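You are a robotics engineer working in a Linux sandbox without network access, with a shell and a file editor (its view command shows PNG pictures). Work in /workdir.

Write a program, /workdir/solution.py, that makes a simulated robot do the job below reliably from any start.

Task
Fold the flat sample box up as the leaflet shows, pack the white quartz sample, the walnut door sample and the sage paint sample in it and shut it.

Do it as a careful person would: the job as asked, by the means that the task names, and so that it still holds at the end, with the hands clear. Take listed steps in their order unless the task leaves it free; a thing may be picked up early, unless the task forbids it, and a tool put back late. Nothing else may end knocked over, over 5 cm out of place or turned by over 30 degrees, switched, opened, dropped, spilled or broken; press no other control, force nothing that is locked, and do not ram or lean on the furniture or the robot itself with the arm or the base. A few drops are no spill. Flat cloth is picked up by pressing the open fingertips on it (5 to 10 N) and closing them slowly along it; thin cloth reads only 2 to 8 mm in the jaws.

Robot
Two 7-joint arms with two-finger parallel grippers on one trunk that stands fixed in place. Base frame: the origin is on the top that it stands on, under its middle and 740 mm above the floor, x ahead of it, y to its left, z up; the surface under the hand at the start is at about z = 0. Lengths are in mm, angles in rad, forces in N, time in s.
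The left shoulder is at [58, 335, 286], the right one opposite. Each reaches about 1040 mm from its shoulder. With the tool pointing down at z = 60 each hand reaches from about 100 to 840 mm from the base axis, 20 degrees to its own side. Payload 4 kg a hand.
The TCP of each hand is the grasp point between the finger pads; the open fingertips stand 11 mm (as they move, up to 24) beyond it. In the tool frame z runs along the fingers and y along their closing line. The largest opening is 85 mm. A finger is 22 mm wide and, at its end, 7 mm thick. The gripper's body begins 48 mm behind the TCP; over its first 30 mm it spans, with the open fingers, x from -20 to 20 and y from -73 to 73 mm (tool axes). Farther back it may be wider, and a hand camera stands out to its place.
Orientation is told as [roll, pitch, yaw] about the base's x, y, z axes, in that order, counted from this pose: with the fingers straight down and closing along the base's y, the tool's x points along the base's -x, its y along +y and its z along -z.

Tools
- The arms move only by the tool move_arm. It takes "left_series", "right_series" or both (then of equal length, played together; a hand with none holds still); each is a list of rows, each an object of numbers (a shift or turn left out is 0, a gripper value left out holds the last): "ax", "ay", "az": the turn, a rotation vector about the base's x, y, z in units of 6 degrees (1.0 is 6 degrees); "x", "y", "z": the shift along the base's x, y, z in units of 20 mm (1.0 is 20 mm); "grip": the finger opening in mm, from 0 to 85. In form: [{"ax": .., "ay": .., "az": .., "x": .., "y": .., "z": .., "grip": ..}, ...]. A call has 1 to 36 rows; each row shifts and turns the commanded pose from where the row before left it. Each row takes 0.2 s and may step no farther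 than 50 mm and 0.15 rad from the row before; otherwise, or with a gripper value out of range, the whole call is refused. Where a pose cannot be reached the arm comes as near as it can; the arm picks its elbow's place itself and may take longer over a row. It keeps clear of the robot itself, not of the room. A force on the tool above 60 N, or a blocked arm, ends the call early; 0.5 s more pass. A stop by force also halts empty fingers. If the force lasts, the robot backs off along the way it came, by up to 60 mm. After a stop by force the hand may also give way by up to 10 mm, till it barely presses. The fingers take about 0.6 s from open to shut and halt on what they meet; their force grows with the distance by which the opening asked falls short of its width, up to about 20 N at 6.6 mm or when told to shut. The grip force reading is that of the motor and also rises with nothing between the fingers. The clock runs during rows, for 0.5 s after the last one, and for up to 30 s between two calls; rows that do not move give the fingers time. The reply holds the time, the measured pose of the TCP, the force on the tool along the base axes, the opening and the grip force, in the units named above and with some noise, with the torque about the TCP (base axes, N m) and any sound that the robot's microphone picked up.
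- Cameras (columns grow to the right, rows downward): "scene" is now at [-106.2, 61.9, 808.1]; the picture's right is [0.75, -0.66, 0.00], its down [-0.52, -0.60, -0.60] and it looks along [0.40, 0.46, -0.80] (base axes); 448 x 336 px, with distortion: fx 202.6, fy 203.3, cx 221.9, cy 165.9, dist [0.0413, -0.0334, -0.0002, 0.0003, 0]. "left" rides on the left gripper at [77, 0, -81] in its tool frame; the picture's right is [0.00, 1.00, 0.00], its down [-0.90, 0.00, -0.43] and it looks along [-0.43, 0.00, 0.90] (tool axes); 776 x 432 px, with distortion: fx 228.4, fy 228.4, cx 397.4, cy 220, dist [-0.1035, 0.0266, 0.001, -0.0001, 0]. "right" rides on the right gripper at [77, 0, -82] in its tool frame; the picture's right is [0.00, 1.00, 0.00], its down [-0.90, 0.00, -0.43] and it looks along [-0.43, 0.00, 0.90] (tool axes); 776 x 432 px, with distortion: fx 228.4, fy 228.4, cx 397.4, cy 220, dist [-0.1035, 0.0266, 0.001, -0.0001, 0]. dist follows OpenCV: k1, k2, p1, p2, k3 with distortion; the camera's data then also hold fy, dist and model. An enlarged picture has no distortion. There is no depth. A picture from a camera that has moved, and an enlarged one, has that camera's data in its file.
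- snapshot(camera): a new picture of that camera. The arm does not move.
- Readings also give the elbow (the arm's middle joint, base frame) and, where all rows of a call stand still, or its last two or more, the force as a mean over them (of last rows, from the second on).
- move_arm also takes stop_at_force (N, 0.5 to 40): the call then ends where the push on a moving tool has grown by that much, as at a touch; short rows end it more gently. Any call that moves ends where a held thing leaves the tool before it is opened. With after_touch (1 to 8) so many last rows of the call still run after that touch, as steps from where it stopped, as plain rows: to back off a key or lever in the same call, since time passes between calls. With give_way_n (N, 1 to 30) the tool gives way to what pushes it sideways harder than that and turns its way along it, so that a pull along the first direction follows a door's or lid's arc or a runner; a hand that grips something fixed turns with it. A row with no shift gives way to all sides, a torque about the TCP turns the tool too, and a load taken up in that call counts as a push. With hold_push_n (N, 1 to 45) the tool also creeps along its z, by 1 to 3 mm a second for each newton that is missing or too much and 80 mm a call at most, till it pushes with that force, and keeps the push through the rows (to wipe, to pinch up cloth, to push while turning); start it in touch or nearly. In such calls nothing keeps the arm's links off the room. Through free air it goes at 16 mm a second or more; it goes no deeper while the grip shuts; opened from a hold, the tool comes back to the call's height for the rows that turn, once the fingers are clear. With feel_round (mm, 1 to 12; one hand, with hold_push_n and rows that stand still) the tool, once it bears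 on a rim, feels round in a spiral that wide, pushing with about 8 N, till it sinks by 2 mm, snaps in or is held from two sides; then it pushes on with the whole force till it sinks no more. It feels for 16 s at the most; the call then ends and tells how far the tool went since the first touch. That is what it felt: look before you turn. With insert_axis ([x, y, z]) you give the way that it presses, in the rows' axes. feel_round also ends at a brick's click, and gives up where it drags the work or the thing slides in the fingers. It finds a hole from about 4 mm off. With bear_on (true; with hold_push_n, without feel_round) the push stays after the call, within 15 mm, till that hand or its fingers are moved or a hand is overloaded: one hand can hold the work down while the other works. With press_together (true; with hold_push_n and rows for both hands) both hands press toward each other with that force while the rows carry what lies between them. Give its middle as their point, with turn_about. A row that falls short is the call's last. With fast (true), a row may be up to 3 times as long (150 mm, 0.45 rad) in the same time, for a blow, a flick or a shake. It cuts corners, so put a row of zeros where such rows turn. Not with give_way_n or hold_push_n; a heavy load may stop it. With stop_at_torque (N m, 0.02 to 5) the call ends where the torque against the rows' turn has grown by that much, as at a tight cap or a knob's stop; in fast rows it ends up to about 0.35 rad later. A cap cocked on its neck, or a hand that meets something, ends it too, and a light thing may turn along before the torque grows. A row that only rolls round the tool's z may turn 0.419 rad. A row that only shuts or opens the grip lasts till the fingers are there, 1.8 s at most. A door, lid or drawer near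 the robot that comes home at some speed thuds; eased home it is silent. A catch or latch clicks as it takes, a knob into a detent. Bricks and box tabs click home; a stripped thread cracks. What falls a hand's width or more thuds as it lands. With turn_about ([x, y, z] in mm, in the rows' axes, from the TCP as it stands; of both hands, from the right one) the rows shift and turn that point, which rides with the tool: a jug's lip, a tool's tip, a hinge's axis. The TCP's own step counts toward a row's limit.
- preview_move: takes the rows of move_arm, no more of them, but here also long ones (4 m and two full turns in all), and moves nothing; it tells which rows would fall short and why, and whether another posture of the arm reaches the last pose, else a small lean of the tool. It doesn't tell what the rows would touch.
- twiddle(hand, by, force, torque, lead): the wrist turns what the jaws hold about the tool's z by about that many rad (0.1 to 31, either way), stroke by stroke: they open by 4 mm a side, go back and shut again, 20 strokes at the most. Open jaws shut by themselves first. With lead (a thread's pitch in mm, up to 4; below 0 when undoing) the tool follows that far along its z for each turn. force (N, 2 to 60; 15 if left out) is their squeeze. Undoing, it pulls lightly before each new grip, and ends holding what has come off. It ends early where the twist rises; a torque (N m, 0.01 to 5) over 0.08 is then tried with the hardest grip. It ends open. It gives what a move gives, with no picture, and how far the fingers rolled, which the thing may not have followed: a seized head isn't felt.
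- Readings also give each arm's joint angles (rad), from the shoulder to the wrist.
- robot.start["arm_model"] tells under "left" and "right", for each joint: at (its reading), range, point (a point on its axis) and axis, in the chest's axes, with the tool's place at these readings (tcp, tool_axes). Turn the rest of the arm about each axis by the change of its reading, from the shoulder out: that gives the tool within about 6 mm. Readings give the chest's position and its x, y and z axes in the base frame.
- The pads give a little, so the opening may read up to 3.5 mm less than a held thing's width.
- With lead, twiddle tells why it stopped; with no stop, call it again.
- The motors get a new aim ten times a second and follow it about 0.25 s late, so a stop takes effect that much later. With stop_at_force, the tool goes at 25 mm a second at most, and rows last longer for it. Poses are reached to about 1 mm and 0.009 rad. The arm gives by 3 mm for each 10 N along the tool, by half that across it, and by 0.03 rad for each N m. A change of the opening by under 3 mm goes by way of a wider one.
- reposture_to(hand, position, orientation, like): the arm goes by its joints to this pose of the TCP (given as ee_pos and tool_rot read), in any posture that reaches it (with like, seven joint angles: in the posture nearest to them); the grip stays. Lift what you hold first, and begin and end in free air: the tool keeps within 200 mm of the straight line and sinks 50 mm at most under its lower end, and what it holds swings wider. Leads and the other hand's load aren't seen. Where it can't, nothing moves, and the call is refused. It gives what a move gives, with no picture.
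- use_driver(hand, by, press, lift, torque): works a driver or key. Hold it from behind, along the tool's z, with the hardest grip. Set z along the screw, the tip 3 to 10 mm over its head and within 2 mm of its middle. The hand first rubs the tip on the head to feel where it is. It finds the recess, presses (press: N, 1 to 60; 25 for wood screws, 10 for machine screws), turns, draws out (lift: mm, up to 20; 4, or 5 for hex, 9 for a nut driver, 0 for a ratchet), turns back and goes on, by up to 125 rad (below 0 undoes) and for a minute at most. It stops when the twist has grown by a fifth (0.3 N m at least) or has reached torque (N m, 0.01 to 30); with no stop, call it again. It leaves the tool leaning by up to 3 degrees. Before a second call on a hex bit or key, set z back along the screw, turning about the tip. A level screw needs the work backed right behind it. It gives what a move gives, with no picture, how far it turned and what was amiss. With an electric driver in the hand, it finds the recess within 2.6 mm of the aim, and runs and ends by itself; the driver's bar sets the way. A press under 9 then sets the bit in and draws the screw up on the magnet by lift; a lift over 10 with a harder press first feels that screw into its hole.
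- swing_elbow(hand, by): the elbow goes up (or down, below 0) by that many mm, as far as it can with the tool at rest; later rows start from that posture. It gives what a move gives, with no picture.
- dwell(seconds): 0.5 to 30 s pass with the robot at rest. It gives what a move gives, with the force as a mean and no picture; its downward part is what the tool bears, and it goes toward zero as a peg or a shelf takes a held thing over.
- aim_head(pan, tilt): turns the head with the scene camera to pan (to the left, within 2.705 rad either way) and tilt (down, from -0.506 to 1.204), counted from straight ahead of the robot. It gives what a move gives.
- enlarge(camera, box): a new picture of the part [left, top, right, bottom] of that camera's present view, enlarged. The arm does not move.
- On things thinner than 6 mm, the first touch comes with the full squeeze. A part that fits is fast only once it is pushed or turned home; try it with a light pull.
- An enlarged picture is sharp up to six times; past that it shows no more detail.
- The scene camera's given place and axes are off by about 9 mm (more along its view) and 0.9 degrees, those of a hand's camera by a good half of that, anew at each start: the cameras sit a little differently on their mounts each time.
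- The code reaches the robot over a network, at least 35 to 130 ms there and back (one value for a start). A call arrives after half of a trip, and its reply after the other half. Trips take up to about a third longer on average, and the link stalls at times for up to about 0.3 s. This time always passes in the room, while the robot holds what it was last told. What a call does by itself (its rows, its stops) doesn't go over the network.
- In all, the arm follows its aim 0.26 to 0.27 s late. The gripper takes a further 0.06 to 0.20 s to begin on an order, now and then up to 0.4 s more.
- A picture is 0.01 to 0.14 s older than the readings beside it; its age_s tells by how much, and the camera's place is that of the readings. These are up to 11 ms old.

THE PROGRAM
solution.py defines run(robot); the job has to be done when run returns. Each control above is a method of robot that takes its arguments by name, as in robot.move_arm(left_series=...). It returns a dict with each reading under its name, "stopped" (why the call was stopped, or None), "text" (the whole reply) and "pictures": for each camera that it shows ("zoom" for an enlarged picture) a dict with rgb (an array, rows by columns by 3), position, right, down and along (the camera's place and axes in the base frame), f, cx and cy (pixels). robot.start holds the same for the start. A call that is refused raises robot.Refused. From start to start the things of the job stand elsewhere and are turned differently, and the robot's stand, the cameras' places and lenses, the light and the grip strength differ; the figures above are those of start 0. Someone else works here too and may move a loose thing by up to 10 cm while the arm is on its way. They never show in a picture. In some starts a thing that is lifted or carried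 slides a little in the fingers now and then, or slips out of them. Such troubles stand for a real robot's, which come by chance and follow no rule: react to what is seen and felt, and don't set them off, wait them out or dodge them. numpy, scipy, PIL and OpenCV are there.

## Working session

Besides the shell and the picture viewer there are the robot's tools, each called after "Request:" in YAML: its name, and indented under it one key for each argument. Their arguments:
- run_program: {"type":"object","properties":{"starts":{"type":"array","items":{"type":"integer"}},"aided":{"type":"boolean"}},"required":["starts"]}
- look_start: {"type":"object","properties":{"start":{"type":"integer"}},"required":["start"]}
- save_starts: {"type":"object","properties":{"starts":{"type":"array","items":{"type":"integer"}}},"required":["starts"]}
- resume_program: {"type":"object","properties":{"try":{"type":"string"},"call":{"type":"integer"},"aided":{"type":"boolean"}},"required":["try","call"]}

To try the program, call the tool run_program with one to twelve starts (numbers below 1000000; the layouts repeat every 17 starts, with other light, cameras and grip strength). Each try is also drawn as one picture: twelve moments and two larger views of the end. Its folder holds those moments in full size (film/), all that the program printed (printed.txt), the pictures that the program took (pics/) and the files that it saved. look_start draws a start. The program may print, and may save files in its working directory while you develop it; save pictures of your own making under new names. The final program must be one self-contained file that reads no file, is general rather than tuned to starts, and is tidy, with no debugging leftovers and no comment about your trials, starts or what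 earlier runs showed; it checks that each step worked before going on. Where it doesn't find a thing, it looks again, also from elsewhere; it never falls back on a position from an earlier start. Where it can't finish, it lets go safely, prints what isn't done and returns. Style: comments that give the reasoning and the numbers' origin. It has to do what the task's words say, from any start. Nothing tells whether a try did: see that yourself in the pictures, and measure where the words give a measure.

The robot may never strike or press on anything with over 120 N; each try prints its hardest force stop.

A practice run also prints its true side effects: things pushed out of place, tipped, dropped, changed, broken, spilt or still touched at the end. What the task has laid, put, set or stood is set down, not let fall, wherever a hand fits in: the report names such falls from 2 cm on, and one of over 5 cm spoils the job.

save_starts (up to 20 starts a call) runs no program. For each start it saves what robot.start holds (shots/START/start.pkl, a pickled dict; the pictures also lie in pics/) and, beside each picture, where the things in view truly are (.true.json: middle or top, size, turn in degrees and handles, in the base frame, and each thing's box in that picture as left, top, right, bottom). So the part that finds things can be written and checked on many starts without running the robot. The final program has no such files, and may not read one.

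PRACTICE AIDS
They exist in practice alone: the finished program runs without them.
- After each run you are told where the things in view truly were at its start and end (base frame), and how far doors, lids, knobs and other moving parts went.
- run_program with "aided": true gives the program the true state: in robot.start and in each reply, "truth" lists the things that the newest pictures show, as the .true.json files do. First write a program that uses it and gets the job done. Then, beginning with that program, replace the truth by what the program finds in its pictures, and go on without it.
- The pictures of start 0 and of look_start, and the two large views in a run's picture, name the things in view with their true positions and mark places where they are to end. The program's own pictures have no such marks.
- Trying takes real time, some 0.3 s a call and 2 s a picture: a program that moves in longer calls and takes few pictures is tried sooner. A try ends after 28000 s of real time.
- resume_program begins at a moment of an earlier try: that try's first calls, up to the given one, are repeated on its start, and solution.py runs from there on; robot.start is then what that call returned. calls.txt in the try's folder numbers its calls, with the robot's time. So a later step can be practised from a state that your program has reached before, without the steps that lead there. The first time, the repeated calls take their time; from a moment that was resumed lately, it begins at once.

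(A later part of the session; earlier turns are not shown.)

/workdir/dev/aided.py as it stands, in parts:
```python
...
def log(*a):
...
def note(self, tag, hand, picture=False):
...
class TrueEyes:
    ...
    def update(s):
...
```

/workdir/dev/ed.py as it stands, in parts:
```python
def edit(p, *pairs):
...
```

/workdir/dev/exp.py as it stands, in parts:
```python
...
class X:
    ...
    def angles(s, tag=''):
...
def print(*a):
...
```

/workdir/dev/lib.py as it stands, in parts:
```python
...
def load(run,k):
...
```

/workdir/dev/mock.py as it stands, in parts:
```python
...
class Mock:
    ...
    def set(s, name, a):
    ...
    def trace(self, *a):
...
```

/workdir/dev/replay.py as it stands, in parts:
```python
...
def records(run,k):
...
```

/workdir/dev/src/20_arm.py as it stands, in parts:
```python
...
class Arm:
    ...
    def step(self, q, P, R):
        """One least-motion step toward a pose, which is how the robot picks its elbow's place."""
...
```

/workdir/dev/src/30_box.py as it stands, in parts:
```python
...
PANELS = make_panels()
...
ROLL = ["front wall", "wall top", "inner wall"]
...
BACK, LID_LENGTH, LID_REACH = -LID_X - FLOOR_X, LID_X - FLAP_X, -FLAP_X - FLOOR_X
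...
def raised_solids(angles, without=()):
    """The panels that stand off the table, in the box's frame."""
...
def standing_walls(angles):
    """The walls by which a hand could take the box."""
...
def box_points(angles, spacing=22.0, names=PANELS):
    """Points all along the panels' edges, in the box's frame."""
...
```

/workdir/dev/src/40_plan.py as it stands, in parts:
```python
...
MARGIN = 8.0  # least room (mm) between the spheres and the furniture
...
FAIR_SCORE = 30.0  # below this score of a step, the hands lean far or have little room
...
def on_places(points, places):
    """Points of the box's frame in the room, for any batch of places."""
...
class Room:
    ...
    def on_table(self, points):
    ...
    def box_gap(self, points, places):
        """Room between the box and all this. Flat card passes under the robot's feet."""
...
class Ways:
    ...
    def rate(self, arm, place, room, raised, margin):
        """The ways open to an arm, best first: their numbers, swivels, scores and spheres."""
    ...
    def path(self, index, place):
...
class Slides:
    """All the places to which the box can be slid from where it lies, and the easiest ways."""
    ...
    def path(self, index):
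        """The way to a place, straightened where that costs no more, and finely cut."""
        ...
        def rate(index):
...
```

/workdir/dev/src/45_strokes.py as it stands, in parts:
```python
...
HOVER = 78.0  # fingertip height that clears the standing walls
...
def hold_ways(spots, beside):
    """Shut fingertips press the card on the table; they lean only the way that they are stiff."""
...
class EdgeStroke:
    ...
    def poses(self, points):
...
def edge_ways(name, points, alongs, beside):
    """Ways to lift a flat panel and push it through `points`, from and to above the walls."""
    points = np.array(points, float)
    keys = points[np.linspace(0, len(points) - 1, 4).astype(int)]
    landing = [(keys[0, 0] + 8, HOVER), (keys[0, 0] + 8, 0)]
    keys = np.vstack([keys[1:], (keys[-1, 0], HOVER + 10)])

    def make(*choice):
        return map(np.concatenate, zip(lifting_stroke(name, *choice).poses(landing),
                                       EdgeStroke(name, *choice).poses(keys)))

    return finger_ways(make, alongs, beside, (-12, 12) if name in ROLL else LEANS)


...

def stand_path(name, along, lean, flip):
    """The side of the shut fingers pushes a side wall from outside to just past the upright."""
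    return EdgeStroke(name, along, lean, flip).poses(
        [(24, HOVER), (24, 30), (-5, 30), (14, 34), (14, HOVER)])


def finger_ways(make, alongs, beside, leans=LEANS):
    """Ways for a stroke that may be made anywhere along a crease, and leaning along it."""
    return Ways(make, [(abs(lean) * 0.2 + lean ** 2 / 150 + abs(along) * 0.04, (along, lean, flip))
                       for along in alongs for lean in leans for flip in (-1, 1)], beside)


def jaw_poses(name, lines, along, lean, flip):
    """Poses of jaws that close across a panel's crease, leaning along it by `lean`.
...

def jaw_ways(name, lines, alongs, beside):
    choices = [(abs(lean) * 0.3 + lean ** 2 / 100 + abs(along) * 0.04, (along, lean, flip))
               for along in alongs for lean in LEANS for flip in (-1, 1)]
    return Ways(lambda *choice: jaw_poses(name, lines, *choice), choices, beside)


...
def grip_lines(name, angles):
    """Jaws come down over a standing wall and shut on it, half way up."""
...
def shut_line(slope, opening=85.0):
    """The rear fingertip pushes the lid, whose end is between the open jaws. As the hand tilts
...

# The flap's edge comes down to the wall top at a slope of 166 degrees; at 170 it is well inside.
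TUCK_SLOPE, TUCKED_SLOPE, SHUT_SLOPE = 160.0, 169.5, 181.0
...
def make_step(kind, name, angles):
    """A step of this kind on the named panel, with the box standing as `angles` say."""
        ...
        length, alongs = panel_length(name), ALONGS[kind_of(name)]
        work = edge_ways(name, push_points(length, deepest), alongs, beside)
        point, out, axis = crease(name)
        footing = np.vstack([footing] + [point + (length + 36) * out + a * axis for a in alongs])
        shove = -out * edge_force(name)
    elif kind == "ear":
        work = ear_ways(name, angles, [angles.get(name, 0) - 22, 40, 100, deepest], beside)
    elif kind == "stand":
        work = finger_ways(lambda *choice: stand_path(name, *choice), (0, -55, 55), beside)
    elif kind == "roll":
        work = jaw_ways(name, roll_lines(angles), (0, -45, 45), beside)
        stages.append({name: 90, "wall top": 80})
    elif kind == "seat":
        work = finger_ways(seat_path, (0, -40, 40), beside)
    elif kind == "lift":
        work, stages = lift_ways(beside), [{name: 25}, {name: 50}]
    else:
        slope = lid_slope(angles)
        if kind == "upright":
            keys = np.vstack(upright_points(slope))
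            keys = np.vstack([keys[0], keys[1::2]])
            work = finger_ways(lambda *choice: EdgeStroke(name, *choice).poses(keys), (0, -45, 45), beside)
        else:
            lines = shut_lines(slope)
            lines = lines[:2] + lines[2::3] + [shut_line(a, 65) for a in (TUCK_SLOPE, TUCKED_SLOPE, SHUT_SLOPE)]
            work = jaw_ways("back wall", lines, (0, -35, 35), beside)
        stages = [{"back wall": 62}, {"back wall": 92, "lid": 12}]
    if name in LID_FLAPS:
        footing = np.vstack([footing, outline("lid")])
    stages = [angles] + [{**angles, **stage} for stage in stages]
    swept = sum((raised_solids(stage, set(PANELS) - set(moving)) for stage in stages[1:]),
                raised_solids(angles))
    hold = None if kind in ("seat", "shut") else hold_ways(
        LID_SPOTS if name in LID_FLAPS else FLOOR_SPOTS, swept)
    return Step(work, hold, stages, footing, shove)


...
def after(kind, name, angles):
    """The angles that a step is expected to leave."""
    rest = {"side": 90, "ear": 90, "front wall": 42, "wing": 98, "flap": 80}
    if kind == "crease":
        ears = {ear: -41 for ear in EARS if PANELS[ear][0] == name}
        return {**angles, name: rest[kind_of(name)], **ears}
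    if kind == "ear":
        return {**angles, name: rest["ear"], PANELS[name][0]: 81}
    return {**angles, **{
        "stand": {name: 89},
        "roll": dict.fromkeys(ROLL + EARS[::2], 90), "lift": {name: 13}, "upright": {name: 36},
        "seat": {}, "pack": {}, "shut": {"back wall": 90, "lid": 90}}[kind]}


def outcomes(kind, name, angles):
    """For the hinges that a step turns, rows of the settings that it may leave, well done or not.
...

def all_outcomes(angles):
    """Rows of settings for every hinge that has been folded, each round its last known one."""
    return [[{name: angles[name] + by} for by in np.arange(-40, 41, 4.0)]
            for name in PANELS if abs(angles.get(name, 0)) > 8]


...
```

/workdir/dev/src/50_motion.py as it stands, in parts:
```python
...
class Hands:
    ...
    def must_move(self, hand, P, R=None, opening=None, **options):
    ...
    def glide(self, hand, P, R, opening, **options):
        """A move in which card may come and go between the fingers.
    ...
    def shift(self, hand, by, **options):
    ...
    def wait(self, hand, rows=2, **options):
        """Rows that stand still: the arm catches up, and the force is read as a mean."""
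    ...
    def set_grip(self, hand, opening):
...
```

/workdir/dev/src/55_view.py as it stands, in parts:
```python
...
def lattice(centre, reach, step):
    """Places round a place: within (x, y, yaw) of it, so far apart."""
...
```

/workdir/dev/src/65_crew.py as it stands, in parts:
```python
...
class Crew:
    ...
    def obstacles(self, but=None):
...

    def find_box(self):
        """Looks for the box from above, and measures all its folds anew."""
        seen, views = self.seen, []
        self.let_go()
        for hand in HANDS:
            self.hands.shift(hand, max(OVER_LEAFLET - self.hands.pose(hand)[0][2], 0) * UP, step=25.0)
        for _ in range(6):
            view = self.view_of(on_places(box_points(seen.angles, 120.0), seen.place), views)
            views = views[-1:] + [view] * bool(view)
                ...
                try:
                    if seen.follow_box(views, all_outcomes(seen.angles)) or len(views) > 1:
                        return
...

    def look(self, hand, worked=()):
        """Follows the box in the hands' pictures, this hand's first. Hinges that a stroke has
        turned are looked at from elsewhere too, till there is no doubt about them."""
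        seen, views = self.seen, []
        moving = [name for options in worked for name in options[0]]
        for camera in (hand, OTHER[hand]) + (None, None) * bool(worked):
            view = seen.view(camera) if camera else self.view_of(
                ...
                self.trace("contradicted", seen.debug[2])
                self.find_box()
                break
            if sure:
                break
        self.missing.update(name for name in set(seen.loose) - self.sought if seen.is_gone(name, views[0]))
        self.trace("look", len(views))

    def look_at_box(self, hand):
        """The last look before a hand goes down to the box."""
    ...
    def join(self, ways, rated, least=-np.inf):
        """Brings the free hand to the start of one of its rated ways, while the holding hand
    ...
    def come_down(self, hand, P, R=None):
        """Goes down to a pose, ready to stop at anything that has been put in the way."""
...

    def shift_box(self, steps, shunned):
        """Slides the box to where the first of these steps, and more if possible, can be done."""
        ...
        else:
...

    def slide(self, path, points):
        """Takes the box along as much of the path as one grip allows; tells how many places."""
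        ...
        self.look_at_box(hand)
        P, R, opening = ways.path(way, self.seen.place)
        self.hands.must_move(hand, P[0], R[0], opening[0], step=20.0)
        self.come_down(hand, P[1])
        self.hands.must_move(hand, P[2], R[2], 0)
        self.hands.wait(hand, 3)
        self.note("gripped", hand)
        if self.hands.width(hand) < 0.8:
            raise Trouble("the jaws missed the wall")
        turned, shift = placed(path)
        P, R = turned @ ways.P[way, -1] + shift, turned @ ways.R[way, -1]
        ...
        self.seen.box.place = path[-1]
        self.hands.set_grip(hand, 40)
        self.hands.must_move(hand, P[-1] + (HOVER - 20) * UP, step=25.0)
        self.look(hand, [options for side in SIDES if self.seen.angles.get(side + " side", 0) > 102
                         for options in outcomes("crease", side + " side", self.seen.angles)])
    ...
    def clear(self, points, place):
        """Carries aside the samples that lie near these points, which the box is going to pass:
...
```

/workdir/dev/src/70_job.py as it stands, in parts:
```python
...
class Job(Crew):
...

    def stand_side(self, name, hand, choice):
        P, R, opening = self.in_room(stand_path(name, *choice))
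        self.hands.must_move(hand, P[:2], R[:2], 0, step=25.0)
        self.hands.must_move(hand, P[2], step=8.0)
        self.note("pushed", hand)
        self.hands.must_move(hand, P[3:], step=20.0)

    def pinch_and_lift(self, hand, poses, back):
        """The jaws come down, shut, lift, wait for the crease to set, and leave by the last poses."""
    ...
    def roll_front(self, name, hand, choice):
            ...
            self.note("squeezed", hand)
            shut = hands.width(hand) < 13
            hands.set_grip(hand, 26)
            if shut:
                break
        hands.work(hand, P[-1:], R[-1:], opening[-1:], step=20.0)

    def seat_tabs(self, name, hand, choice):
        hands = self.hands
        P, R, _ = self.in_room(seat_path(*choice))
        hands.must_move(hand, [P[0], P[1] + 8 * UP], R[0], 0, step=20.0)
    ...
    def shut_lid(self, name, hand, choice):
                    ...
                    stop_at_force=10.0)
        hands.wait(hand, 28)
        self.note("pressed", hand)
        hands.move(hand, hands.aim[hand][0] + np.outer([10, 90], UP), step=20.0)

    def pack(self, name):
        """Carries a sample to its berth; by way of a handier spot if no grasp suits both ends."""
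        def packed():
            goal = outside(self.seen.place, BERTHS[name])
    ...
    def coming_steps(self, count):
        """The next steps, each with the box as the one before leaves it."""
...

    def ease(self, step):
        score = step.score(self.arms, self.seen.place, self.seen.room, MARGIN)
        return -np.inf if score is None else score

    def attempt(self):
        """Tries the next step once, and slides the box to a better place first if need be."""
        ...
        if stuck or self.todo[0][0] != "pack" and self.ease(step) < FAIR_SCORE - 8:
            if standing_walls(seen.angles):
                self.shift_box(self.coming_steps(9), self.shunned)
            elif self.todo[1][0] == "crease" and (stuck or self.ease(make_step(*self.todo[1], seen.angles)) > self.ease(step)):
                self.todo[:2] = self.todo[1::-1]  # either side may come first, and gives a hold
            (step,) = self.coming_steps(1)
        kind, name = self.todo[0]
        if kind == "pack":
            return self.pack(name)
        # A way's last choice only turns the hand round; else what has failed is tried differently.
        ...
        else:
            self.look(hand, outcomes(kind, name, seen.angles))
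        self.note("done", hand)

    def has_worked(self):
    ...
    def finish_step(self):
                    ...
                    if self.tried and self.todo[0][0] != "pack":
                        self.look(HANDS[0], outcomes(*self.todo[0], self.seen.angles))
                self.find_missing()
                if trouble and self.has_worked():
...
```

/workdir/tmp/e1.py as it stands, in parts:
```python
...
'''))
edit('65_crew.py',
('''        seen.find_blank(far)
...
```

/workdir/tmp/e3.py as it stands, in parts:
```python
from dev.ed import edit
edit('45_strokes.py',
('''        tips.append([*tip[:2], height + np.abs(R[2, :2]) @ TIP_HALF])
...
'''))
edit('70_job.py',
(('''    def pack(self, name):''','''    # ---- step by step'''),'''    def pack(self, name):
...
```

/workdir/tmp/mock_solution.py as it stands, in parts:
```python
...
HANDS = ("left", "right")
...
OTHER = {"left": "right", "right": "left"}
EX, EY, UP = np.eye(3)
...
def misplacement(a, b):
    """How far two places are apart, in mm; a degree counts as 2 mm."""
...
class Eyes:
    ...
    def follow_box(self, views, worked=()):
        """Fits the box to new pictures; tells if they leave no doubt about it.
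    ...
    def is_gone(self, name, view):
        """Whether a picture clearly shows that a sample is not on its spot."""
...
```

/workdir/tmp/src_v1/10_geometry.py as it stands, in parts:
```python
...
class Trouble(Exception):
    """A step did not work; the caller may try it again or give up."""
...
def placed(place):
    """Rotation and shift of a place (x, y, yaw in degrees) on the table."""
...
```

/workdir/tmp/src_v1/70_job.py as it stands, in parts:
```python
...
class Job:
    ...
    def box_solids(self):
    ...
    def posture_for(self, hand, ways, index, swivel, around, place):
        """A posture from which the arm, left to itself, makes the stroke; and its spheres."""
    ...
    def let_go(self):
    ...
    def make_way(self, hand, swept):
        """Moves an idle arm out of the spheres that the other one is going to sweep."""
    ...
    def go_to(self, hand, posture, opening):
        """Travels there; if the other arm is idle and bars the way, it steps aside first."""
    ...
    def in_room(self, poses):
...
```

```bash
cd /workdir; sed -n '/== shut/,$p' runs/064_start58/log.txt | cut -c1-200; sed -n '/== shut/,$p' runs/064_start55/log.txt | cut -c1-200; sed -n '/^class Thing/,$p' dev/src/55_view.py
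```

```text
 1157 == shut lid call 549 cpu 135
 1157 score 78.2
 1170 look 1 err [ 0.1  0.4 -0. ] fw+4 
 1170 way left (-35, 0, 1)
 1174 lid 2 l tip=-219,-35,151 e=1,0,1 F=0,0,0 w=85 oF=-1,0,0 bw=45 lid=0 rbe=87
 1176 lid 5 l tip=-154,-35,197 e=-2,0,0 F=0,0,1 w=85 oF=-1,1,0 bw=63 lid=3 rbe=88
 1178 lid 8 l tip=-71,-34,216 e=1,1,0 F=0,-1,-1 w=85 oF=0,0,0 bw=82 lid=6 rbe=89
 1180 lid 11 l tip=-13,-35,202 e=0,0,-1 F=0,0,0 w=85 oF=0,1,0 bw=90 lid=15
 1182 lid 14 l tip=27,-34,161 e=0,1,-1 F=-1,-1,1 w=85 oF=0,0,0 lid=35
 1184 lid 17 l tip=49,-34,113 e=0,1,0 F=0,0,1 w=85 oF=0,0,-1 lid=56
 1185 lid 20 l tip=60,-34,83 e=0,1,0 F=0,-1,1 w=85 oF=-1,0,0 lid=69 WH=256,329,158z13
      HEARD 1186 stopped in row 4 (left hand): the held thing left the tool; the commanded pose is now the measured one
 1188 squeezed 65 l tip=50,-36,87 e=0,-1,0 F=1,0,1 w=68 oF=0,-1,0 flap=100 WH=257,329,158z13 WA=318,396,68z13 SA=255,416,-112z13
 1191 lowered l tip=56,-35,65 e=0,0,-1 F=0,0,2 w=64 oF=-1,-1,0 lid=79 flap=97
 1199 pressed l tip=66,-36,56 e=-1,-1,0 F=1,0,0 w=66 oF=-1,0,0 lid=91 flap=90
 1200 look 1 err [2.7 1.6 0.3] fw+5 bw-6 lid-34 rbe-5 flap-12 lid=90 flap=89
 1200 done l tip=64,-36,146 e=0,1,1 F=-1,0,1 w=65 oF=0,0,-1 
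 1200 falls short
 1200 score 78.2
 1215 look 1 err [ 3.2 -1.3  0.2] fw+5 bw-7 lid-35 rbe-5 flap-10 
 1215 way left (0, -12, -1)
 1219 lid 2 l tip=42,0,140 e=1,0,-2 F=0,1,1 w=85 oF=0,0,0 
 1221 lid 5 l tip=55,1,96 e=0,1,-1 F=1,1,0 w=85 oF=1,-1,0 
 1222 lid 8 l tip=60,0,85 e=-1,0,0 F=0,1,-1 w=85 oF=1,0,-1 
 1223 squeezed 65 l tip=50,1,88 e=-1,1,1 F=-1,1,0 w=65 oF=-1,0,-1 
 1226 lowered l tip=57,0,68 e=0,0,0 F=2,0,0 w=65 oF=0,-1,0 
 1234 pressed l tip=67,1,57 e=1,1,0 F=0,0,1 w=65 oF=0,0,-1 lid=93 flap=86
 1236 look 1 err [3.3 0.5 0.2] fw+4 bw-6 rbe-5 flap-8 
 1236 done l tip=67,2,147 e=0,0,0 F=0,0,0 w=65 oF=0,0,0 
END 1236.2 
 1211 == shut lid call 593 cpu 133
 1211 score 79.8
 1219 look 1 err [ 1.2 -1.8  0.6]  
 1219 way left (0, 0, -1)
 1223 lid 2 l tip=-223,-1,147 e=0,-1,0 F=-1,-1,0 w=85 oF=0,0,1 bw=44 lid=-0 box=242,158,-114t0
 1225 lid 5 l tip=-157,0,195 e=0,0,0 F=-1,0,0 w=85 oF=0,0,-1 bw=62 lid=3 box=242,158,-115t0
 1227 lid 8 l tip=-75,1,216 e=0,1,0 F=0,0,0 w=85 oF=0,0,1 bw=81 lid=6
 1229 lid 11 l tip=-14,0,203 e=0,0,-1 F=-1,0,1 w=85 oF=0,-1,0 bw=91 lid=15
 1231 lid 14 l tip=26,0,164 e=-1,0,1 F=0,0,1 w=85 oF=0,0,0 lid=35
 1233 lid 17 l tip=49,0,113 e=-1,0,-1 F=0,0,0 w=85 oF=0,0,0 lid=56 WA=197,151,65z13
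 1234 lid 20 l tip=59,0,83 e=-1,0,-1 F=0,0,1 w=85 oF=-1,0,-1 lid=69 box=242,158,-114t0
 1236 squeezed 65 l tip=49,0,86 e=-1,0,0 F=1,0,1 w=66 oF=0,0,1 lid=70 flap=103 box=241,157,-115t0 WH=266,207,155z13 WA=197,150,65z13 SA=260,121,-115z13
 1238 lowered l tip=56,1,66 e=0,0,0 F=-1,0,1 w=65 oF=-1,0,1 lid=79 flap=96 box=241,157,-114t0 SA=260,121,-114z13
 1247 pressed l tip=67,0,54 e=0,0,-1 F=0,0,-1 w=65 oF=0,0,0 lid=91 flap=89
 1249 look 1 err [ 0.6 -0.6 -0.7] flap-9 flap=88
 1249 done l tip=65,-2,146 e=-1,-2,0 F=1,0,1 w=65 oF=0,0,0 
END 1248.7 
class Thing:
    """Prisms in a place on the table, which can be fitted to pictures."""

    def __init__(self, prisms, kind, own_frames, place, angles):
        self.prisms, self.kind, self.own_frames = prisms, kind, own_frames
        self.place, self.angles = np.array(place, float), dict(angles)

    def changed(self, place=None, angles=()):
        return Thing(self.prisms, self.kind, self.own_frames,
                     self.place if place is None else place, {**self.angles, **dict(angles)})

    def frames(self):
        R, t = (np.array(a) for a in zip(*self.own_frames(self.angles).values()))
        turned, shift = placed(self.place)
        return turned @ R, t @ turned.T + shift

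    def depth(self, view):
        return self.prisms.depth(self.frames(), view.origin, view.rays)

    def sweep(self, views, places, gap, overhead=False):
        """For each place, how much more of the thing's colour is just inside its outline than
        just outside: the sum over some 50 pairs of probes, `gap` mm from it, in each picture."""
        frames, (R, t), total = self.frames(), placed(self.place), np.zeros(len(places))
        for view in views:
            _, point, across, alone = self.prisms.contours(frames, t + 3000 * UP if overhead else view.origin)
            pairs = np.flatnonzero(alone)[::int(alone.sum() / 50) + 1]
            probes = np.vstack([point[pairs] + s * gap * across[pairs] for s in (-1, 1)])
            if len(pairs):
                total += probe(view, view.evidence(self.kind), (probes - t) @ R,
                               np.repeat([1, -1], len(pairs)), places)
        return total

    def search(self, views, places, overhead=False):
        """Goes to the best of these places, which may be 20 mm and 6 degrees apart."""
        found = []
        for rough in best_apart(places, self.sweep(views, places, 13, overhead), 6):
            near = lattice(rough, (20, 20, 6), (5, 5, 1.5))
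            scores = self.changed(rough).sweep(views, near, 6)
            found.append((scores.max(), near[scores.argmax()]))
        score, self.place = max(found, key=lambda pair: pair[0])
        return score

    def agreement(self, views, reach=0.8):
        """For each contour point in sight: its prism, whether the table is behind it, and how
        much of an edge the picture has within `reach` mm of it."""
        frames, found = self.frames(), []
        for view in views:
            contours = view.contours(self.prisms, frames)
            strength = view.edge_profiles(view.likeness(self.kind), contours, reach)[1].max(1)
            found.append((contours[0], contours[3], np.clip(strength, 0, 1)))
        return [np.concatenate(column) for column in zip(*found)]

    def tally(self, views, reach):
        """At how many points the pictures show its outline against the table, and at how many not."""
        _, bare, strength = self.agreement(views, reach)
        return (strength[bare] > 0.45).sum(), (strength[bare] <= 0.45).sum()

    def borne_out(self, views, reach=0.8):
        hits, misses = self.tally(views, reach)
        return hits / (hits + misses + 4)

    def turn_to_fit(self, views, options):
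        """Takes that one of a row of hinge settings which the pictures bear out best; tells by how
        many contour points it beats those that are not its near neighbours in the row.

        Where the pictures hardly tell them apart, it keeps near its present setting.
        """
        scores, changes = [], []
        for angles in options:
            _, bare, strength = self.changed(angles=angles).agreement(views, 1.8)
            scores.append(np.where(bare, 1.5 * (strength - 0.5), strength - 0.35).sum())
            changes.append(max(abs(angle - self.angles.get(name, 0)) for name, angle in angles.items()))
        best = int(np.argmax(scores - np.minimum(np.square(changes) / 36, 6)))
        self.angles.update(options[best])
        return scores[best] - np.max(scores, where=np.abs(np.arange(len(scores)) - best) > 3, initial=-99)

    def fit(self, views, doubts, reaches, cameras=(), skipped=()):
        """Moves the thing, and turns its hinges, till its contours lie on the pictures' edges.

        `doubts` says how far the place (mm) and each hinge (degrees) may be off. The mounts of
        `cameras` are corrected along with it. Tells how far each of these may then be off.
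        """
        hinges = [name for name in doubts if name != "place"]
        spread = np.r_[doubts["place"] * np.array([1, 1, 0.3]), [doubts[name] for name in hinges],
                       np.tile([6, 6, 6, 0.012, 0.012, 0.012], len(cameras))]
        mounts = {view.camera: view.mount for view in views}
        moved = np.concatenate([np.zeros(3 + len(hinges))] + [mounts[camera] for camera in cameras])
        for reach in reaches:
            J, offset, error = (np.concatenate(column) for column in zip(*(
                self.equations(view, reach, hinges, cameras, skipped) for view in views)))
            change = np.zeros(len(spread))
            for _ in range(4):
                # Neighbouring points err together, so each counts for a fifth.
                weight = 0.2 / error ** 2 / (1 + ((offset - J @ change) / np.maximum(error * 2, reach / 3)) ** 4)
                known = J.T @ (J * weight[:, None]) + np.diag(spread ** -2)
                change = np.linalg.solve(known, J.T @ (weight * offset) - moved / spread ** 2)
            moved += change
            self.place = self.place + change[:3]
            for name, by in zip(hinges, change[3:]):
                self.angles[name] = self.angles.get(name, 0.0) + by
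            for camera, by in zip(cameras, change[3 + len(hinges):].reshape(-1, 6)):
                mounts[camera] += by
        left = np.sqrt(np.diag(np.linalg.inv(known)))
        return dict(zip(hinges, left[3:]), place=np.linalg.norm(left[:3] * [1, 1, 2]) / 1.5)

    def equations(self, view, reach, hinges, cameras, skipped):
        """How each contour point moves across its edge with each unknown, how far it should, and
        how well that is known."""
        frames = self.frames()
        contours = view.contours(self.prisms, frames)
        offset, strength = view.find_edges(view.likeness(self.kind), contours, reach)
        keep = (strength > 0.45) & ~np.isin(contours[0], skipped)
        part, point, across, bare = (a[keep] for a in contours)

        def turning(axis, centre):
            return (np.cross(axis, point - centre) * across).sum(1)

        columns = [across[:, 0], across[:, 1], np.radians(turning(UP, self.place * [1, 1, 0]))]
        for name in hinges:
            R, t = (a[PANEL_NUMBER[name]] for a in frames)
            centre, _, axis = crease(name)
            columns.append(np.radians(turning(R @ axis, R @ centre + t)) * np.isin(part, riding_on(name)))
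        for camera in cameras:
            columns += [-(across @ axis) * (camera == view.camera) for axis in view.axes.T]
            columns += [-turning(axis, view.origin) * (camera == view.camera) for axis in view.axes.T]
        pixel = np.linalg.norm(point - view.origin, axis=1) / view.focal[0]
        return np.column_stack(columns), offset[keep], np.hypot(np.where(bare, 0.35, 1.4), 0.35 * pixel)
```

```bash
cd /workdir; cat > /tmp/g.py <<'EOF'
import glob,re
for f in sorted(glob.glob('runs/06[34]*/log.txt')):
    st={}; step=''; out=[]; pend=None
    for l in open(f):
        if '==' in l: step=l.split('==')[1].split('call')[0].strip()
        old=(st.get('rs'),st.get('ls'))
        for k,v in re.findall(r'(\w+)=(-?\d+)(?=\s|$)',l): st[k]=v
        now=(st.get('rs'),st.get('ls'))
        if st.get('wt') and int(st['wt'])>30: break
        if ' gripped ' in l:
            y=int(l.split('tip=')[1].split(',')[1]); i=0 if y>0 else 1; pend=(f"G{'rl'[i]}@{step[:9]} {old[i]}>{now[i]}",i)
        if ' pushed ' in l:
            i=0 if 'right' in step else 1; pend=(f"P{'rl'[i]} {old[i]}>{now[i]}",i)
        if pend and ' look ' in l: out.append(pend[0]+f'>{now[pend[1]]}'); pend=None
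    if out: print(f[5:16],' | '.join(out))
EOF
python3 /tmp/g.py; cat > /tmp/lf.py <<'EOF'
import sys; sys.path.insert(0,'/workdir/dev')
from replay import *
for f in sorted(glob.glob('/workdir/runs/06[34]*/data.pkl')):
    run,k=f.split('/')[-2].split('_start'); D=records(run,int(k))
    L=[tuple(d['truth']['sample box leaflet']['centre'][:2]) for d in D if 'sample box leaflet' in d['truth']]
    if L: print(k,np.ptp(np.array(L),axis=0),end='; ')
EOF
dev/py /tmp/lf.py
```

```text
063_start30 Gl@crease ri 91>90>90 | Pr 85>92>92 | Pl 79>92>92 | Gr@roll fron 92>90>90
063_start36 Gl@ear right 86>90>86 | Pr 76>92>92 | Pl 76>92>87 | Pl 87>92>87 | Gr@roll fron 90>90>90
063_start37 Gr@crease le 92>90>90 | Pr 83>92>92 | Pl 82>92>92 | Gl@roll fron 91>90>90
063_start38 Gr@ear right 92>90>90 | Pr 79>92>92 | Gr@ear left  92>90>90 | Pl 81>92>92
063_start40 Gl@ear right 91>90>90 | Pr 75>92>88 | Pl 83>92>92
063_start42 Gl@crease ri 91>90>90 | Pr 85>92>92 | Pl 78>92>92 | Gr@roll fron 92>90>90
063_start46 Gl@crease ri 92>90>90 | Pr 85>92>92 | Pl 80>92>92
063_start49 Gl@crease ri 91>90>90 | Gr@ear right 91>90>89 | Gr@ear right 89>90>90 | Pr 82>92>92 | Pl 81>92>92
064_start50 Gl@crease ri 92>90>90 | Pr 84>92>92 | Pl 80>92>92
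064_start51 Gl@crease ri 91>90>90 | Pr 80>92>92 | Pl 78>92>92 | Gr@roll fron 92>90>90
064_start52 Gr@crease le 89>90>90 | Pr 72>92>90 | Gl@ear left  82>90>90 | Pl 85>92>91
064_start53 Gl@crease ri 76>90>76 | Pr 84>92>92 | Pl 64>92>76 | Pl 76>92>76 | Pl 76>92>76 | Pl 76>92>76 | Gl@roll fron 76>90>76
064_start54 Gl@crease ri 92>90>90 | Pr 84>92>92 | Pl 80>92>92
064_start55 Gr@ear right 92>90>90 | Pr 84>92>92 | Pl 84>92>92
064_start56 Gl@ear right 91>90>90 | Pr 84>92>92 | Pl 80>92>92 | Gr@roll fron 92>90>90
064_start57 Gl@crease ri 92>90>90 | Gr@ear right 92>90>90 | Pr 79>92>92 | Pl 85>92>92
064_start58 Gl@crease ri 92>90>90 | Pr 84>92>92 | Pl 76>92>92 | Gl@roll fron 92>90>90
064_start59 Gl@crease ri 90>90>90 | Pr 85>92>92 | Pl 83>92>91 | Gl@roll fron 91>90>90
064_start60 Gl@ear right 92>90>90 | Pr 84>92>92 | Pl 84>92>92 | Gr@roll fron 92>89>90
064_start61 Gl@crease ri 91>90>90 | Pr 82>92>90 | Pl 78>92>92
30 [0. 0.]; 35 [0. 0.]; 36 [1. 2.]; 38 [0. 0.]; 40 [0. 0.]; 42 [0. 0.]; 46 [0. 0.]; 50 [0. 0.]; 51 [0. 0.]; 52 [111. 499.]; 54 [0. 0.]; 55 [0. 0.]; 56 [0. 0.]; 57 [0. 0.]; 58 [0. 0.]; 59 [0. 0.]; 60 [0. 0.]; 61 [0. 0.]; 
```

```bash
cd /workdir; ls runs/064_start55 runs/064_start58; python3 -c "
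import cv2,numpy as np
t=[]
for k in (55,58):
    im=cv2.imread(f'runs/064_start{k}/film.png'); print(im.shape); h=im.shape[0]; t.append(im[int(h*0.55):])
cv2.imwrite('tmp/m.png',np.vstack(t))"; cat > /tmp/e.py <<'EOF'
import sys; sys.path.insert(0,'/workdir/dev')
from lib import *
for k in (55,58):
    D=load('064',k); T=D[-1]['truth']
    print(k,{n:(t.get('now'),t.get('centre'),t.get('size')) for n,t in T.items() if 'lid' in n or n=='flat sample box' or 'back w' in n})
EOF
dev/py /tmp/e.py
```

```text
runs/064_start55:
calls.txt
data.pkl
film.png
log.txt
printed.txt
solution.py

runs/064_start58:
calls.txt
data.pkl
film.png
log.txt
printed.txt
solution.py
(1000, 1280, 3)
(1000, 1280, 3)
55 {'flat sample box': (None, [241.0, 157.0, 2.0], [183.0, 193.0, 3.0]), 'left lid wing': (99.8, [167.0, 195.0, 35.0], None), 'back wall': (90.6, [282.0, 246.0, 27.0], None), 'right lid wing': (98.6, [319.0, 125.0, 35.0], None), 'lid': (91.2, [244.0, 164.0, 54.0], None), 'lid flap': (88.4, [206.0, 80.0, 35.0], None)}
58 {'flat sample box': (None, [277.0, 382.0, 2.0], [183.0, 193.0, 3.0]), 'left lid wing': (99.5, [353.0, 347.0, 31.0], None), 'back wall': (90.5, [241.0, 292.0, 27.0], None), 'lid': (93.4, [274.0, 375.0, 51.0], None), 'right lid wing': (99.7, [198.0, 409.0, 31.0], None), 'lid flap': (86.4, [308.0, 461.0, 28.0], None)}
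```

View /workdir/tmp/m.png

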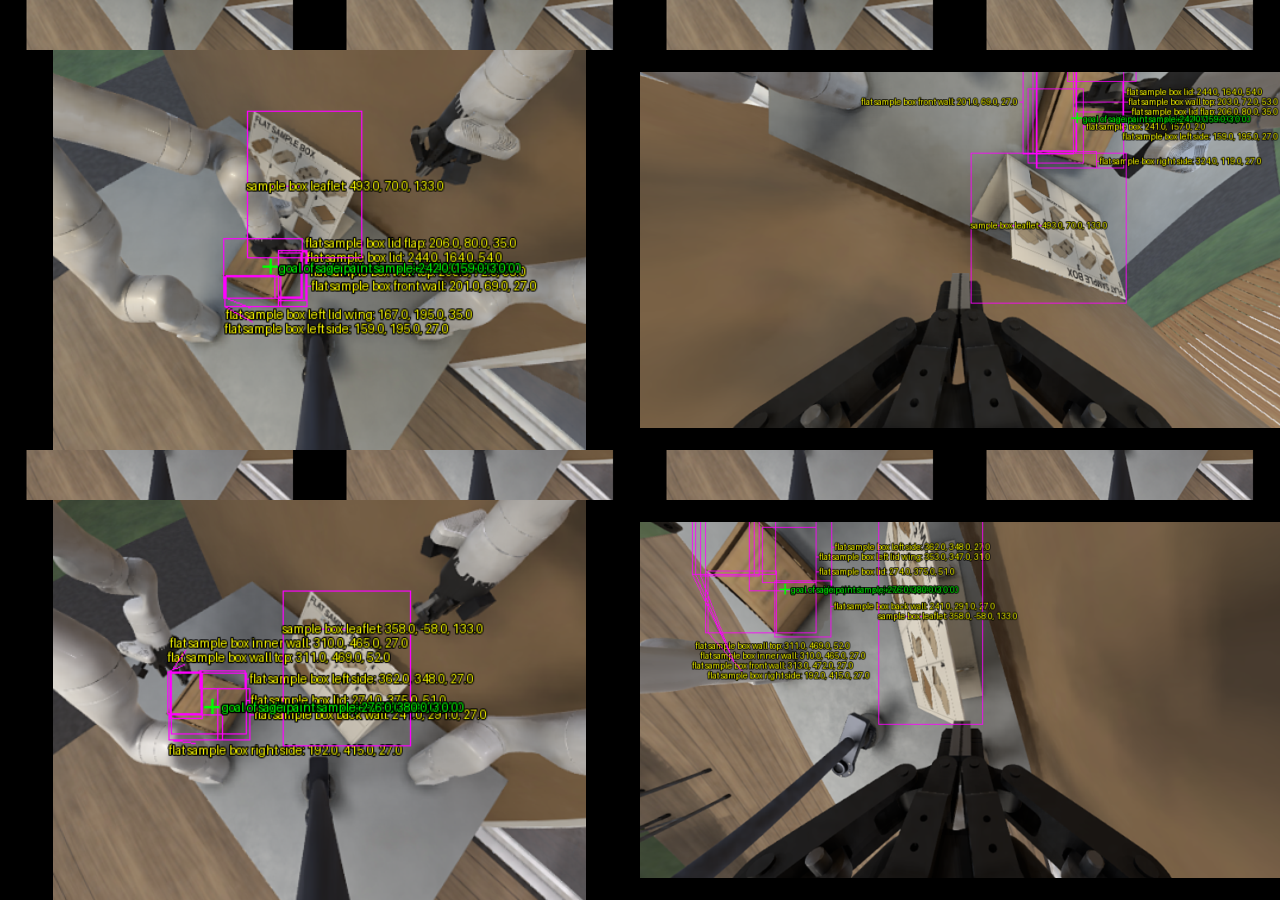

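```bash
cd /workdir; cp -r dev/src dev/src_064; cat > /tmp/ed1.py <<'EOF'
from dev.ed import edit
edit('45_strokes.py',
 ('''    return finger_ways(make, alongs, beside, (-12, 12) if name in ROLL else LEANS)
''','''    # Leaning far, the hand comes down on the floor before a side is folded deep enough.
    leans = (-12, 12) if name in ROLL else LEANS[:5] if name.endswith("side") else LEANS
    return finger_ways(make, alongs, beside, leans)
'''),
 (('def stand_path(','def finger_ways('),''),
 ('''def jaw_ways(name, lines, alongs, beside):
    choices = [(abs(lean) * 0.3 + lean ** 2 / 100 + abs(along) * 0.04, (along, lean, flip))
               for along in alongs for lean in LEANS for flip in (-1, 1)]
''','''def jaw_ways(name, lines, alongs, beside, slants=tuple(itertools.product(LEANS, (-1, 1)))):
    choices = [(abs(lean) * 0.3 + lean ** 2 / 100 + abs(along) * 0.04, (along, lean, flip))
               for along in alongs for lean, flip in slants]
'''),
 ('''# The flap's edge comes down''','''def home_lines(opening):
    """The rear fingertip moves up to 17 mm from the lid's end, and presses that 3 mm below the rim."""
    x, z, tilt, _ = shut_line(SHUT_SLOPE)
    return [(x, z + 18, tilt, opening), (17 - LID_LENGTH, z + 18, tilt, opening),
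            (17 - LID_LENGTH, 51, tilt, opening)]


# The flap's edge comes down'''),
 ('''        work = finger_ways(lambda *choice: stand_path(name, *choice), (0, -55, 55), beside)
''','''        work = jaw_ways(name, grip_lines(name, angles), (0, -45, 45), beside)
'''),
 ('''            work = jaw_ways("back wall", lines, (0, -35, 35), beside)
''','''            # The hand may only lean so that its camera rises; else that would unfold the flap.
            work = jaw_ways("back wall", lines + home_lines(65)[-1:], (0, -35, 35), beside,
                            [(0, -1), (0, 1), (-12, -1), (12, 1)])
'''),
 ('hold = None if kind in ("seat", "shut") else','hold = None if kind in ("stand", "seat", "shut") else'),
 ('"stand": {name: 89},','"stand": {name: 90},'),
)
edit('70_job.py',
 (('    def stand_side(','    def pinch_and_lift('),'''    def stand_side(self, name, hand, choice):
        """The jaws set a side square. Leaning out it lets its ears sag; leaning in it would scrape
        the inner wall that is to be rolled down between the sides."""
        self.grip_wall(hand, self.in_room(jaw_poses(name, grip_lines(name, self.seen.angles), *choice)))
        self.hands.wait(hand, 10)
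        self.leave_wall(hand)

'''),
 ('''            shut = hands.width(hand) < 13
            hands.set_grip(hand, 26)
''','''            shut = hands.width(hand) < 13
            if shut and len(self.tried) > 1:
                # The tabs have missed their slots before: a new, higher grip draws the wall down.
                for width, rise in (14, 16), (0, -16):
                    hands.set_grip(hand, width)
                    hands.shift(hand, rise * UP, step=4.0)
                self.note("drawn", hand)
            hands.set_grip(hand, 26)
'''),
 ('''        hands.wait(hand, 28)
        self.note("pressed", hand)
''','''        self.note("pressed", hand)
        hands.work(hand, *poses(home_lines(opening)[:2]), step=12.0)
        hands.glide(hand, *poses(home_lines(opening)[2:]), step=2.5, stop_at_force=6.0)
        hands.wait(hand, 28)
        self.note("home", hand)
'''),
 ('''            if standing_walls(seen.angles):
                self.shift_box(self.coming_steps(9), self.shunned)
            elif self.todo[1][0] == "crease" and (stuck or self.ease(make_step(*self.todo[1], seen.angles)) > self.ease(step)):
                self.todo[:2] = self.todo[1::-1]  # either side may come first, and gives a hold
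''','''            if standing_walls(seen.angles):
                self.shift_box(self.coming_steps(9), self.shunned)
            else:  # either side may come first, and then gives a hold
                sides = [entry for entry in self.todo if entry[1].endswith("side") and entry[0] == "crease"]
                steps = [make_step(*entry, seen.angles) for entry in sides] or [step]
                if self.drag_blank(steps, self.shunned):
                    self.todo[:2] = self.todo[1::-1]
'''),
 ('''    def ease(self, step):
        score = step.score(self.arms, self.seen.place, self.seen.room, MARGIN)
        return -np.inf if score is None else score

''',''),
 ('''        else:
            self.look(hand, outcomes(kind, name, seen.angles))
''','''        else:  # from just above the lid, a camera sees too little to tell whether it is shut
            self.look(None if kind == "shut" else hand, outcomes(kind, name, seen.angles))
'''),
 ('''                        self.look(HANDS[0], outcomes(*self.todo[0], self.seen.angles))
''','''                        self.look(None if self.todo[0][0] == "shut" else HANDS[0],
                                  outcomes(*self.todo[0], self.seen.angles))
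'''),
)
edit('65_crew.py',
 ('''    def find_box(self):
        """Looks for the box from above, and measures all its folds anew."""
''','''    def find_box(self, worked=()):
        """Looks for the box from above, and measures all its folds anew."""
'''),
 ('''        seen, views = self.seen, []
        self.let_go()
        for hand in HANDS:
''','''        seen, views = self.seen, []
        folds = [*worked, *all_outcomes(seen.angles, [name for options in worked for name in options[0]])]
        self.let_go()
        for hand in HANDS:
'''),
 ('seen.follow_box(views, all_outcomes(seen.angles))','seen.follow_box(views, folds)'),
 ('''        """Follows the box in the hands' pictures, this hand's first. Hinges that a stroke has
        turned''','''        """Follows the box in the hands' pictures, this hand's first, if any. Hinges that a stroke has
        turned'''),
 ('for camera in (hand, OTHER[hand]) + (None, None) * bool(worked):','for camera in ((hand, OTHER[hand]) if hand else (None,)) + (None, None) * bool(worked):'),
 ('''                self.find_box()
                break
            if sure:
                break
        self.missing.update(name for name in set(seen.loose) - self.sought if seen.is_gone(name, views[0]))
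''','''                self.find_box(worked)
                break
            if sure:
                break
        self.missing.update(name for view in views[:1] for name in set(seen.loose) - self.sought
                            if seen.is_gone(name, view))
'''),
 ('''    def shift_box(self, steps, shunned):''','''    def ease(self, step, place=None, margin=MARGIN):
        place = self.seen.place if place is None else place
        score = step.score(self.arms, place, self.seen.room, margin)
        return -np.inf if score is None else score

    def drag_blank(self, steps, shunned):
        """Draws the blank, which has no wall yet to hold it by, to a near place where one of these
        steps can be done with ease; tells which. Failing that, it tells the easiest."""
        seen = self.seen
        points = box_points(seen.angles, 36.0)

        def scores(place, margin):
            if any(misplacement(place, other) < 25 for other in shunned):
                return [-np.inf] * len(steps)
            return [self.ease(step, place, margin) for step in steps]

        def open_way(line):
            gaps = np.minimum(seen.room.box_gap(points, line),
                              seen.room.on_table(on_places(Slides.FLOOR, line)).min(-1))
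            return gaps.min() > min(gaps[0] - 1.5, 4)

        for _ in range(8):
            here = scores(seen.place, MARGIN)
            if max(here) > FAIR_SCORE:
                break
            places = lattice(seen.place, (200, 200, 0), (20, 20, 1))
            lines = [np.linspace(seen.place, place, 15) for place in places
                     if max(scores(place, 2 * MARGIN)) > FAIR_SCORE + 5]
            lines = [line for line in lines if open_way(line)]
            if not lines:
                break
            line = min(lines, key=lambda line: misplacement(line[0], line[-1]))
            self.trace("drag", line[0], line[-1])
            self.clear(on_places(points, line), line[-1])
            self.drag(line[-1] - line[0])
        return int(np.argmax(here))

    def drag(self, by):
        """One stroke of a fingertip on the flat floor, which shifts the blank by 50 mm at the most.
        As it grips the card no better than the table does, the blank follows it by about half."""
        hands, seen = self.hands, self.seen
        by = by * min(1, 50 / np.linalg.norm(by))
        ways = hold_ways([(-0.6 * by @ placed(seen.place)[0])[:2]], raised_solids(seen.angles))
        self.let_go()
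        rated = [(score, hand, way, swivel) for hand in HANDS for way, swivel, score in zip(
            *ways.rate(self.arms[hand], seen.place, self.obstacles(), self.box_solids(), MARGIN)[:3])]
        for _, hand, way, swivel in sorted(rated, reverse=True)[:40]:
            P, R, _ = ways.path(way, seen.place)
            found = self.posture_for(hand, (np.vstack([P, P[::-1] + 2.2 * by]), R[[0] * 4], 0), swivel,
                                     self.obstacles())
            if found:
                break
        else:
            raise Trouble("no hand can draw the flat box to a better place")
        self.make_way(OTHER[hand], found[1])
        self.go_to(hand, found[0], 0)
        self.look_at_box(hand)
        P, R, _ = ways.path(way, seen.place)
        hands.must_move(hand, P[0], R[0], step=30.0)
        self.come_down(hand, P[1] + UP)
        hands.wait(hand, 6, hold_push_n=10.0)
        self.note("on card", hand)
        hands.shift(hand, 2.2 * by, step=5.0, hold_push_n=10.0)
        self.note("dragged", hand)
        hands.must_move(hand, hands.aim[hand][0] + HOVER * UP, step=25.0)
        seen.box.place = seen.place + by
        self.find_box()

    def shift_box(self, steps, shunned):'''),
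 ('''        P, R, opening = ways.path(way, self.seen.place)
        self.hands.must_move(hand, P[0], R[0], opening[0], step=20.0)
        self.come_down(hand, P[1])
        self.hands.must_move(hand, P[2], R[2], 0)
        self.hands.wait(hand, 3)
        self.note("gripped", hand)
        if self.hands.width(hand) < 0.8:
            raise Trouble("the jaws missed the wall")
''','''        self.grip_wall(hand, ways.path(way, self.seen.place))
'''),
 ('''        self.hands.set_grip(hand, 40)
        self.hands.must_move(hand, P[-1] + (HOVER - 20) * UP, step=25.0)
''','''        self.leave_wall(hand)
'''),
 ('''    def slide(self, path, points):''','''    def grip_wall(self, hand, poses):
        P, R, opening = poses
        self.hands.must_move(hand, P[0], R[0], opening[0], step=20.0)
        self.come_down(hand, P[1])
        self.hands.must_move(hand, P[2], R[2], 0)
        self.hands.wait(hand, 3)
        self.note("gripped", hand)
        if self.hands.width(hand) < 0.8:
            raise Trouble("the jaws missed the wall")

    def leave_wall(self, hand):
        self.hands.set_grip(hand, 40)
        self.hands.must_move(hand, self.hands.aim[hand][0] + (HOVER - 20) * UP, step=25.0)

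    def slide(self, path, points):'''),
)
edit('45_strokes.py',
 ('''def all_outcomes(angles):
    """Rows of settings for every hinge that has been folded, each round its last known one."""''','''def all_outcomes(angles, but):
    """Rows of settings for the hinges that have been folded, each round its last known one."""'''),
 ('for name in PANELS if abs(angles.get(name, 0)) > 8]','for name in PANELS if abs(angles.get(name, 0)) > 8 and name not in but]'))
EOF
python3 /tmp/ed1.py 2>&1 || PYTHONPATH=/workdir python3 /tmp/ed1.py; cat dev/mock.py; grep -n "def lattice" -A8 dev/src/55_view.py
```

```text
"""Kinematic stand-in for the robot: catches code errors and planning dead ends offline."""
import os; os.environ['OMP_NUM_THREADS']=os.environ['OPENBLAS_NUM_THREADS']='1'
import copy, pickle, json, sys, time, glob
os.chdir('/workdir/tmp')
src = open('/workdir/tmp/mock_solution.py').read()
G = {'__name__': 'solution'}; exec(compile(src, '/workdir/tmp/mock_solution.py', 'exec'), G); globals().update({k: v for k, v in G.items() if k != '__name__'})
np.set_printoptions(suppress=True, precision=1, linewidth=200)
class Mock:
    class Refused(Exception): pass
    def __init__(s, k):
        s.start = pickle.load(open(f'/workdir/shots/{k}/start.pkl', 'rb')); s.T = {}; s.k = k
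        for c in ('scene', 'left', 'right'):
            for x in json.load(open(f'/workdir/shots/{k}/pics/000_{c}.true.json'))['things']: s.T[x['name']] = x
        s.start['truth'] = list(s.T.values()); s.start.setdefault('text', '')
        s.arms = {h: Arm(s.start, h) for h in HANDS}; s.q = {h: np.array(s.start[h+'_joint angles']) for h in HANDS}
        s.w = {h: 85. for h in HANDS}; s.F = {h: np.zeros(3) for h in HANDS}; s.t = 0; s.calls = 0
    def set(s, name, a):
        n = 'flat sample box '+name; s.T[n] = {**s.T.get(n, {'name': n}), 'now': a}
    def reply(s, stopped=None):
        s.calls += 1; r = {'stopped': stopped, 'text': stopped or '', 'time_s': s.t, 'truth': list(s.T.values()), 'pictures': {}}
        for h in HANDS:
            _, _, P, R = s.arms[h].forward(s.q[h])
            r.update({h+'_ee_pos': P, h+'_tool_rot': Rotation.from_matrix(R@TOOL_DOWN).as_euler('xyz'), h+'_joint angles': s.q[h], h+'_ft_force': s.F[h], h+'_grip_width': s.w[h]})
        return r
    def move_arm(s, left_series=None, right_series=None, **o):
        why = None
        for h, rows in [x for x in (('left', left_series), ('right', right_series)) if x[1]]:
            assert len(rows) <= 36
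            _, _, P, R = s.arms[h].forward(s.q[h])
            for r in rows:
                d = 20*np.array([r.get(k, 0) for k in 'xyz']); v = np.radians(6)*np.array([r.get('a'+k, 0) for k in 'xyz'])
                assert np.linalg.norm(d) <= 50 and np.linalg.norm(v) <= 0.15 or o.get('fast'), (d, v)
                P = P+d; R = Rotation.from_rotvec(v).as_matrix()@R
                for _ in range(6): s.q[h], e = s.arms[h].step(s.q[h], P, R)
                if e > 0.004 or s.arms[h].joint_room(s.q[h]) < 0: why = 'out of reach (mock)'
                if 'grip' in r: assert 0 <= r['grip'] <= 85; s.w[h] = r['grip'] or s.held
            s.F[h] = UP*o.get('hold_push_n', 0)
        s.t += 0.2*len(left_series or right_series)+0.6
        return s.reply(why or ('touch' if 'stop_at_force' in o and (s.touch or s.held == 47 and s.w[h] == 47) else None))
    touch = False; held = 0
    def reposture_to(s, hand, position, orientation, like):
        s.t += 0.8+2.86*np.abs(np.array(like)-s.q[hand]).max(); s.q[hand] = np.array(like); return s.reply()
    def snapshot(s, camera): return s.reply()
    def dwell(s, seconds): s.t += seconds; return s.reply()
def install(m, verbose=False):
    """Lets the mock's world follow what the program means to do."""
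    out = []
    def survey(self):
        e, T = self.seen, m.T
        for t in KNOWN.get(m.k % 17, []): T.setdefault(t['name'], t)
        e.room, _, m.wall = truth_room(T); b = T['flat sample box']
        e.box = Thing(BOX_PRISMS, 'card', panel_frames, [*b['centre'][:2], b['yaw'] - 90], {})
        e.loose = {n: np.array([*T[n]['centre'][:2], T[n]['yaw']], float) for n in BERTHS}
        for h in HANDS: self.hands.shift(h, max(OVER_LEAFLET - self.hands.pose(h)[0][2], 0) * UP, step=25.0)
    def trace(self, *a):
        if verbose: print(*a)
        if a[0] == '==': out.append(f"{a[1][:2]}{m.t:.0f}"); m.state = snapshot(self)
        if a[0] == 'way': out[-1] += a[1][0]; self.hands.clicks += 2 * (self.todo[0][0] == 'seat')
        if a[0] == 'TROUBLE':
            out.append(f'!!{a[1]}')
            if sum(o.startswith('!!') for o in out) == 1: pickle.dump((snapshot(self), m.state), open(f'fail{m.k}.pkl', 'wb'))
    def snapshot(job):
        e = job.seen; return copy.deepcopy((m.q, m.w, m.F, job.todo, job.holder, e.place, e.angles, e.loose, e.packed, e.heights, job.hands.clicks))
    def slide(self, *a):
        m.held = 3; r = inner['slide'](self, *a); m.held = 0; x, y, w = self.seen.place
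        out.append(f'[{(x+y)*.707:.0f},{(x-y)*.707:.0f},{wrap(w-45):.0f}]' if m.wall < 500 else f'[{x:.0f},{y:.0f},{w:.0f}]'); return r
    def carry(self, name, hand, *a):
        m.held = 47; r = inner['carry'](self, name, hand, *a); m.held = 0
        if r: out.append(f'({name[:2]}{hand[0]}{"" if a[-1] else "^"})')
        return r
    Job.survey, Job.trace, Job.slide, Job.carry, Job.note = survey, trace, slide, carry, lambda *a: None
    Eyes.view = lambda *a: 1; Eyes.follow_box = Eyes.follow_sample = lambda *a: True; Eyes.is_gone = lambda *a: False; Eyes.head_views = lambda *a: []
    Job.lift_edge = lambda *a: 60; Job.find_missing = lambda s: s.missing.clear()
    return out
inner = dict(slide=Job.slide, carry=Job.carry)
def failed(k, before=False):
    """The job as it stood at its first failure."""
    m = Mock(k); install(m, True); job = Job(m); job.survey(); e = job.seen
    m.q, m.w, m.F, job.todo, job.holder, e.box.place, e.box.angles, e.loose, e.packed, e.heights, job.hands.clicks = pickle.load(open(f'fail{k}.pkl', 'rb'))[before]
    h = job.hands; h.reply = m.reply(); h.aim = {x: h.pose(x) for x in HANDS}; h.grip = dict(m.w); m.state = None
    return m, job
if __name__ == '__main__':
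    for k in map(int, sys.argv[1:]):
        m = Mock(k); t0 = time.time(); out = install(m); G['print'] = lambda s: out.append(s[:60])
        G['run'](m); print(k, ' '.join(out), f'calls {m.calls} cpu {time.time()-t0:.0f}', flush=True)
220:def lattice(centre, reach, step):
221-    """Places round a place: within (x, y, yaw) of it, so far apart."""
222-    axes = [np.arange(-int(r / s), int(r / s) + 1) * s for r, s in zip(reach, step)]
223-    return centre + np.stack(np.meshgrid(*axes, indexing="ij"), -1).reshape(-1, 3)
224-
225-
226-def probe(view, image, points, weights, places):
227-    """A weighted sum of an image's values at points of a thing, for each place where it might be."""
228-    parts = np.array_split(places, len(places) * len(points) // 50000 + 1)
```

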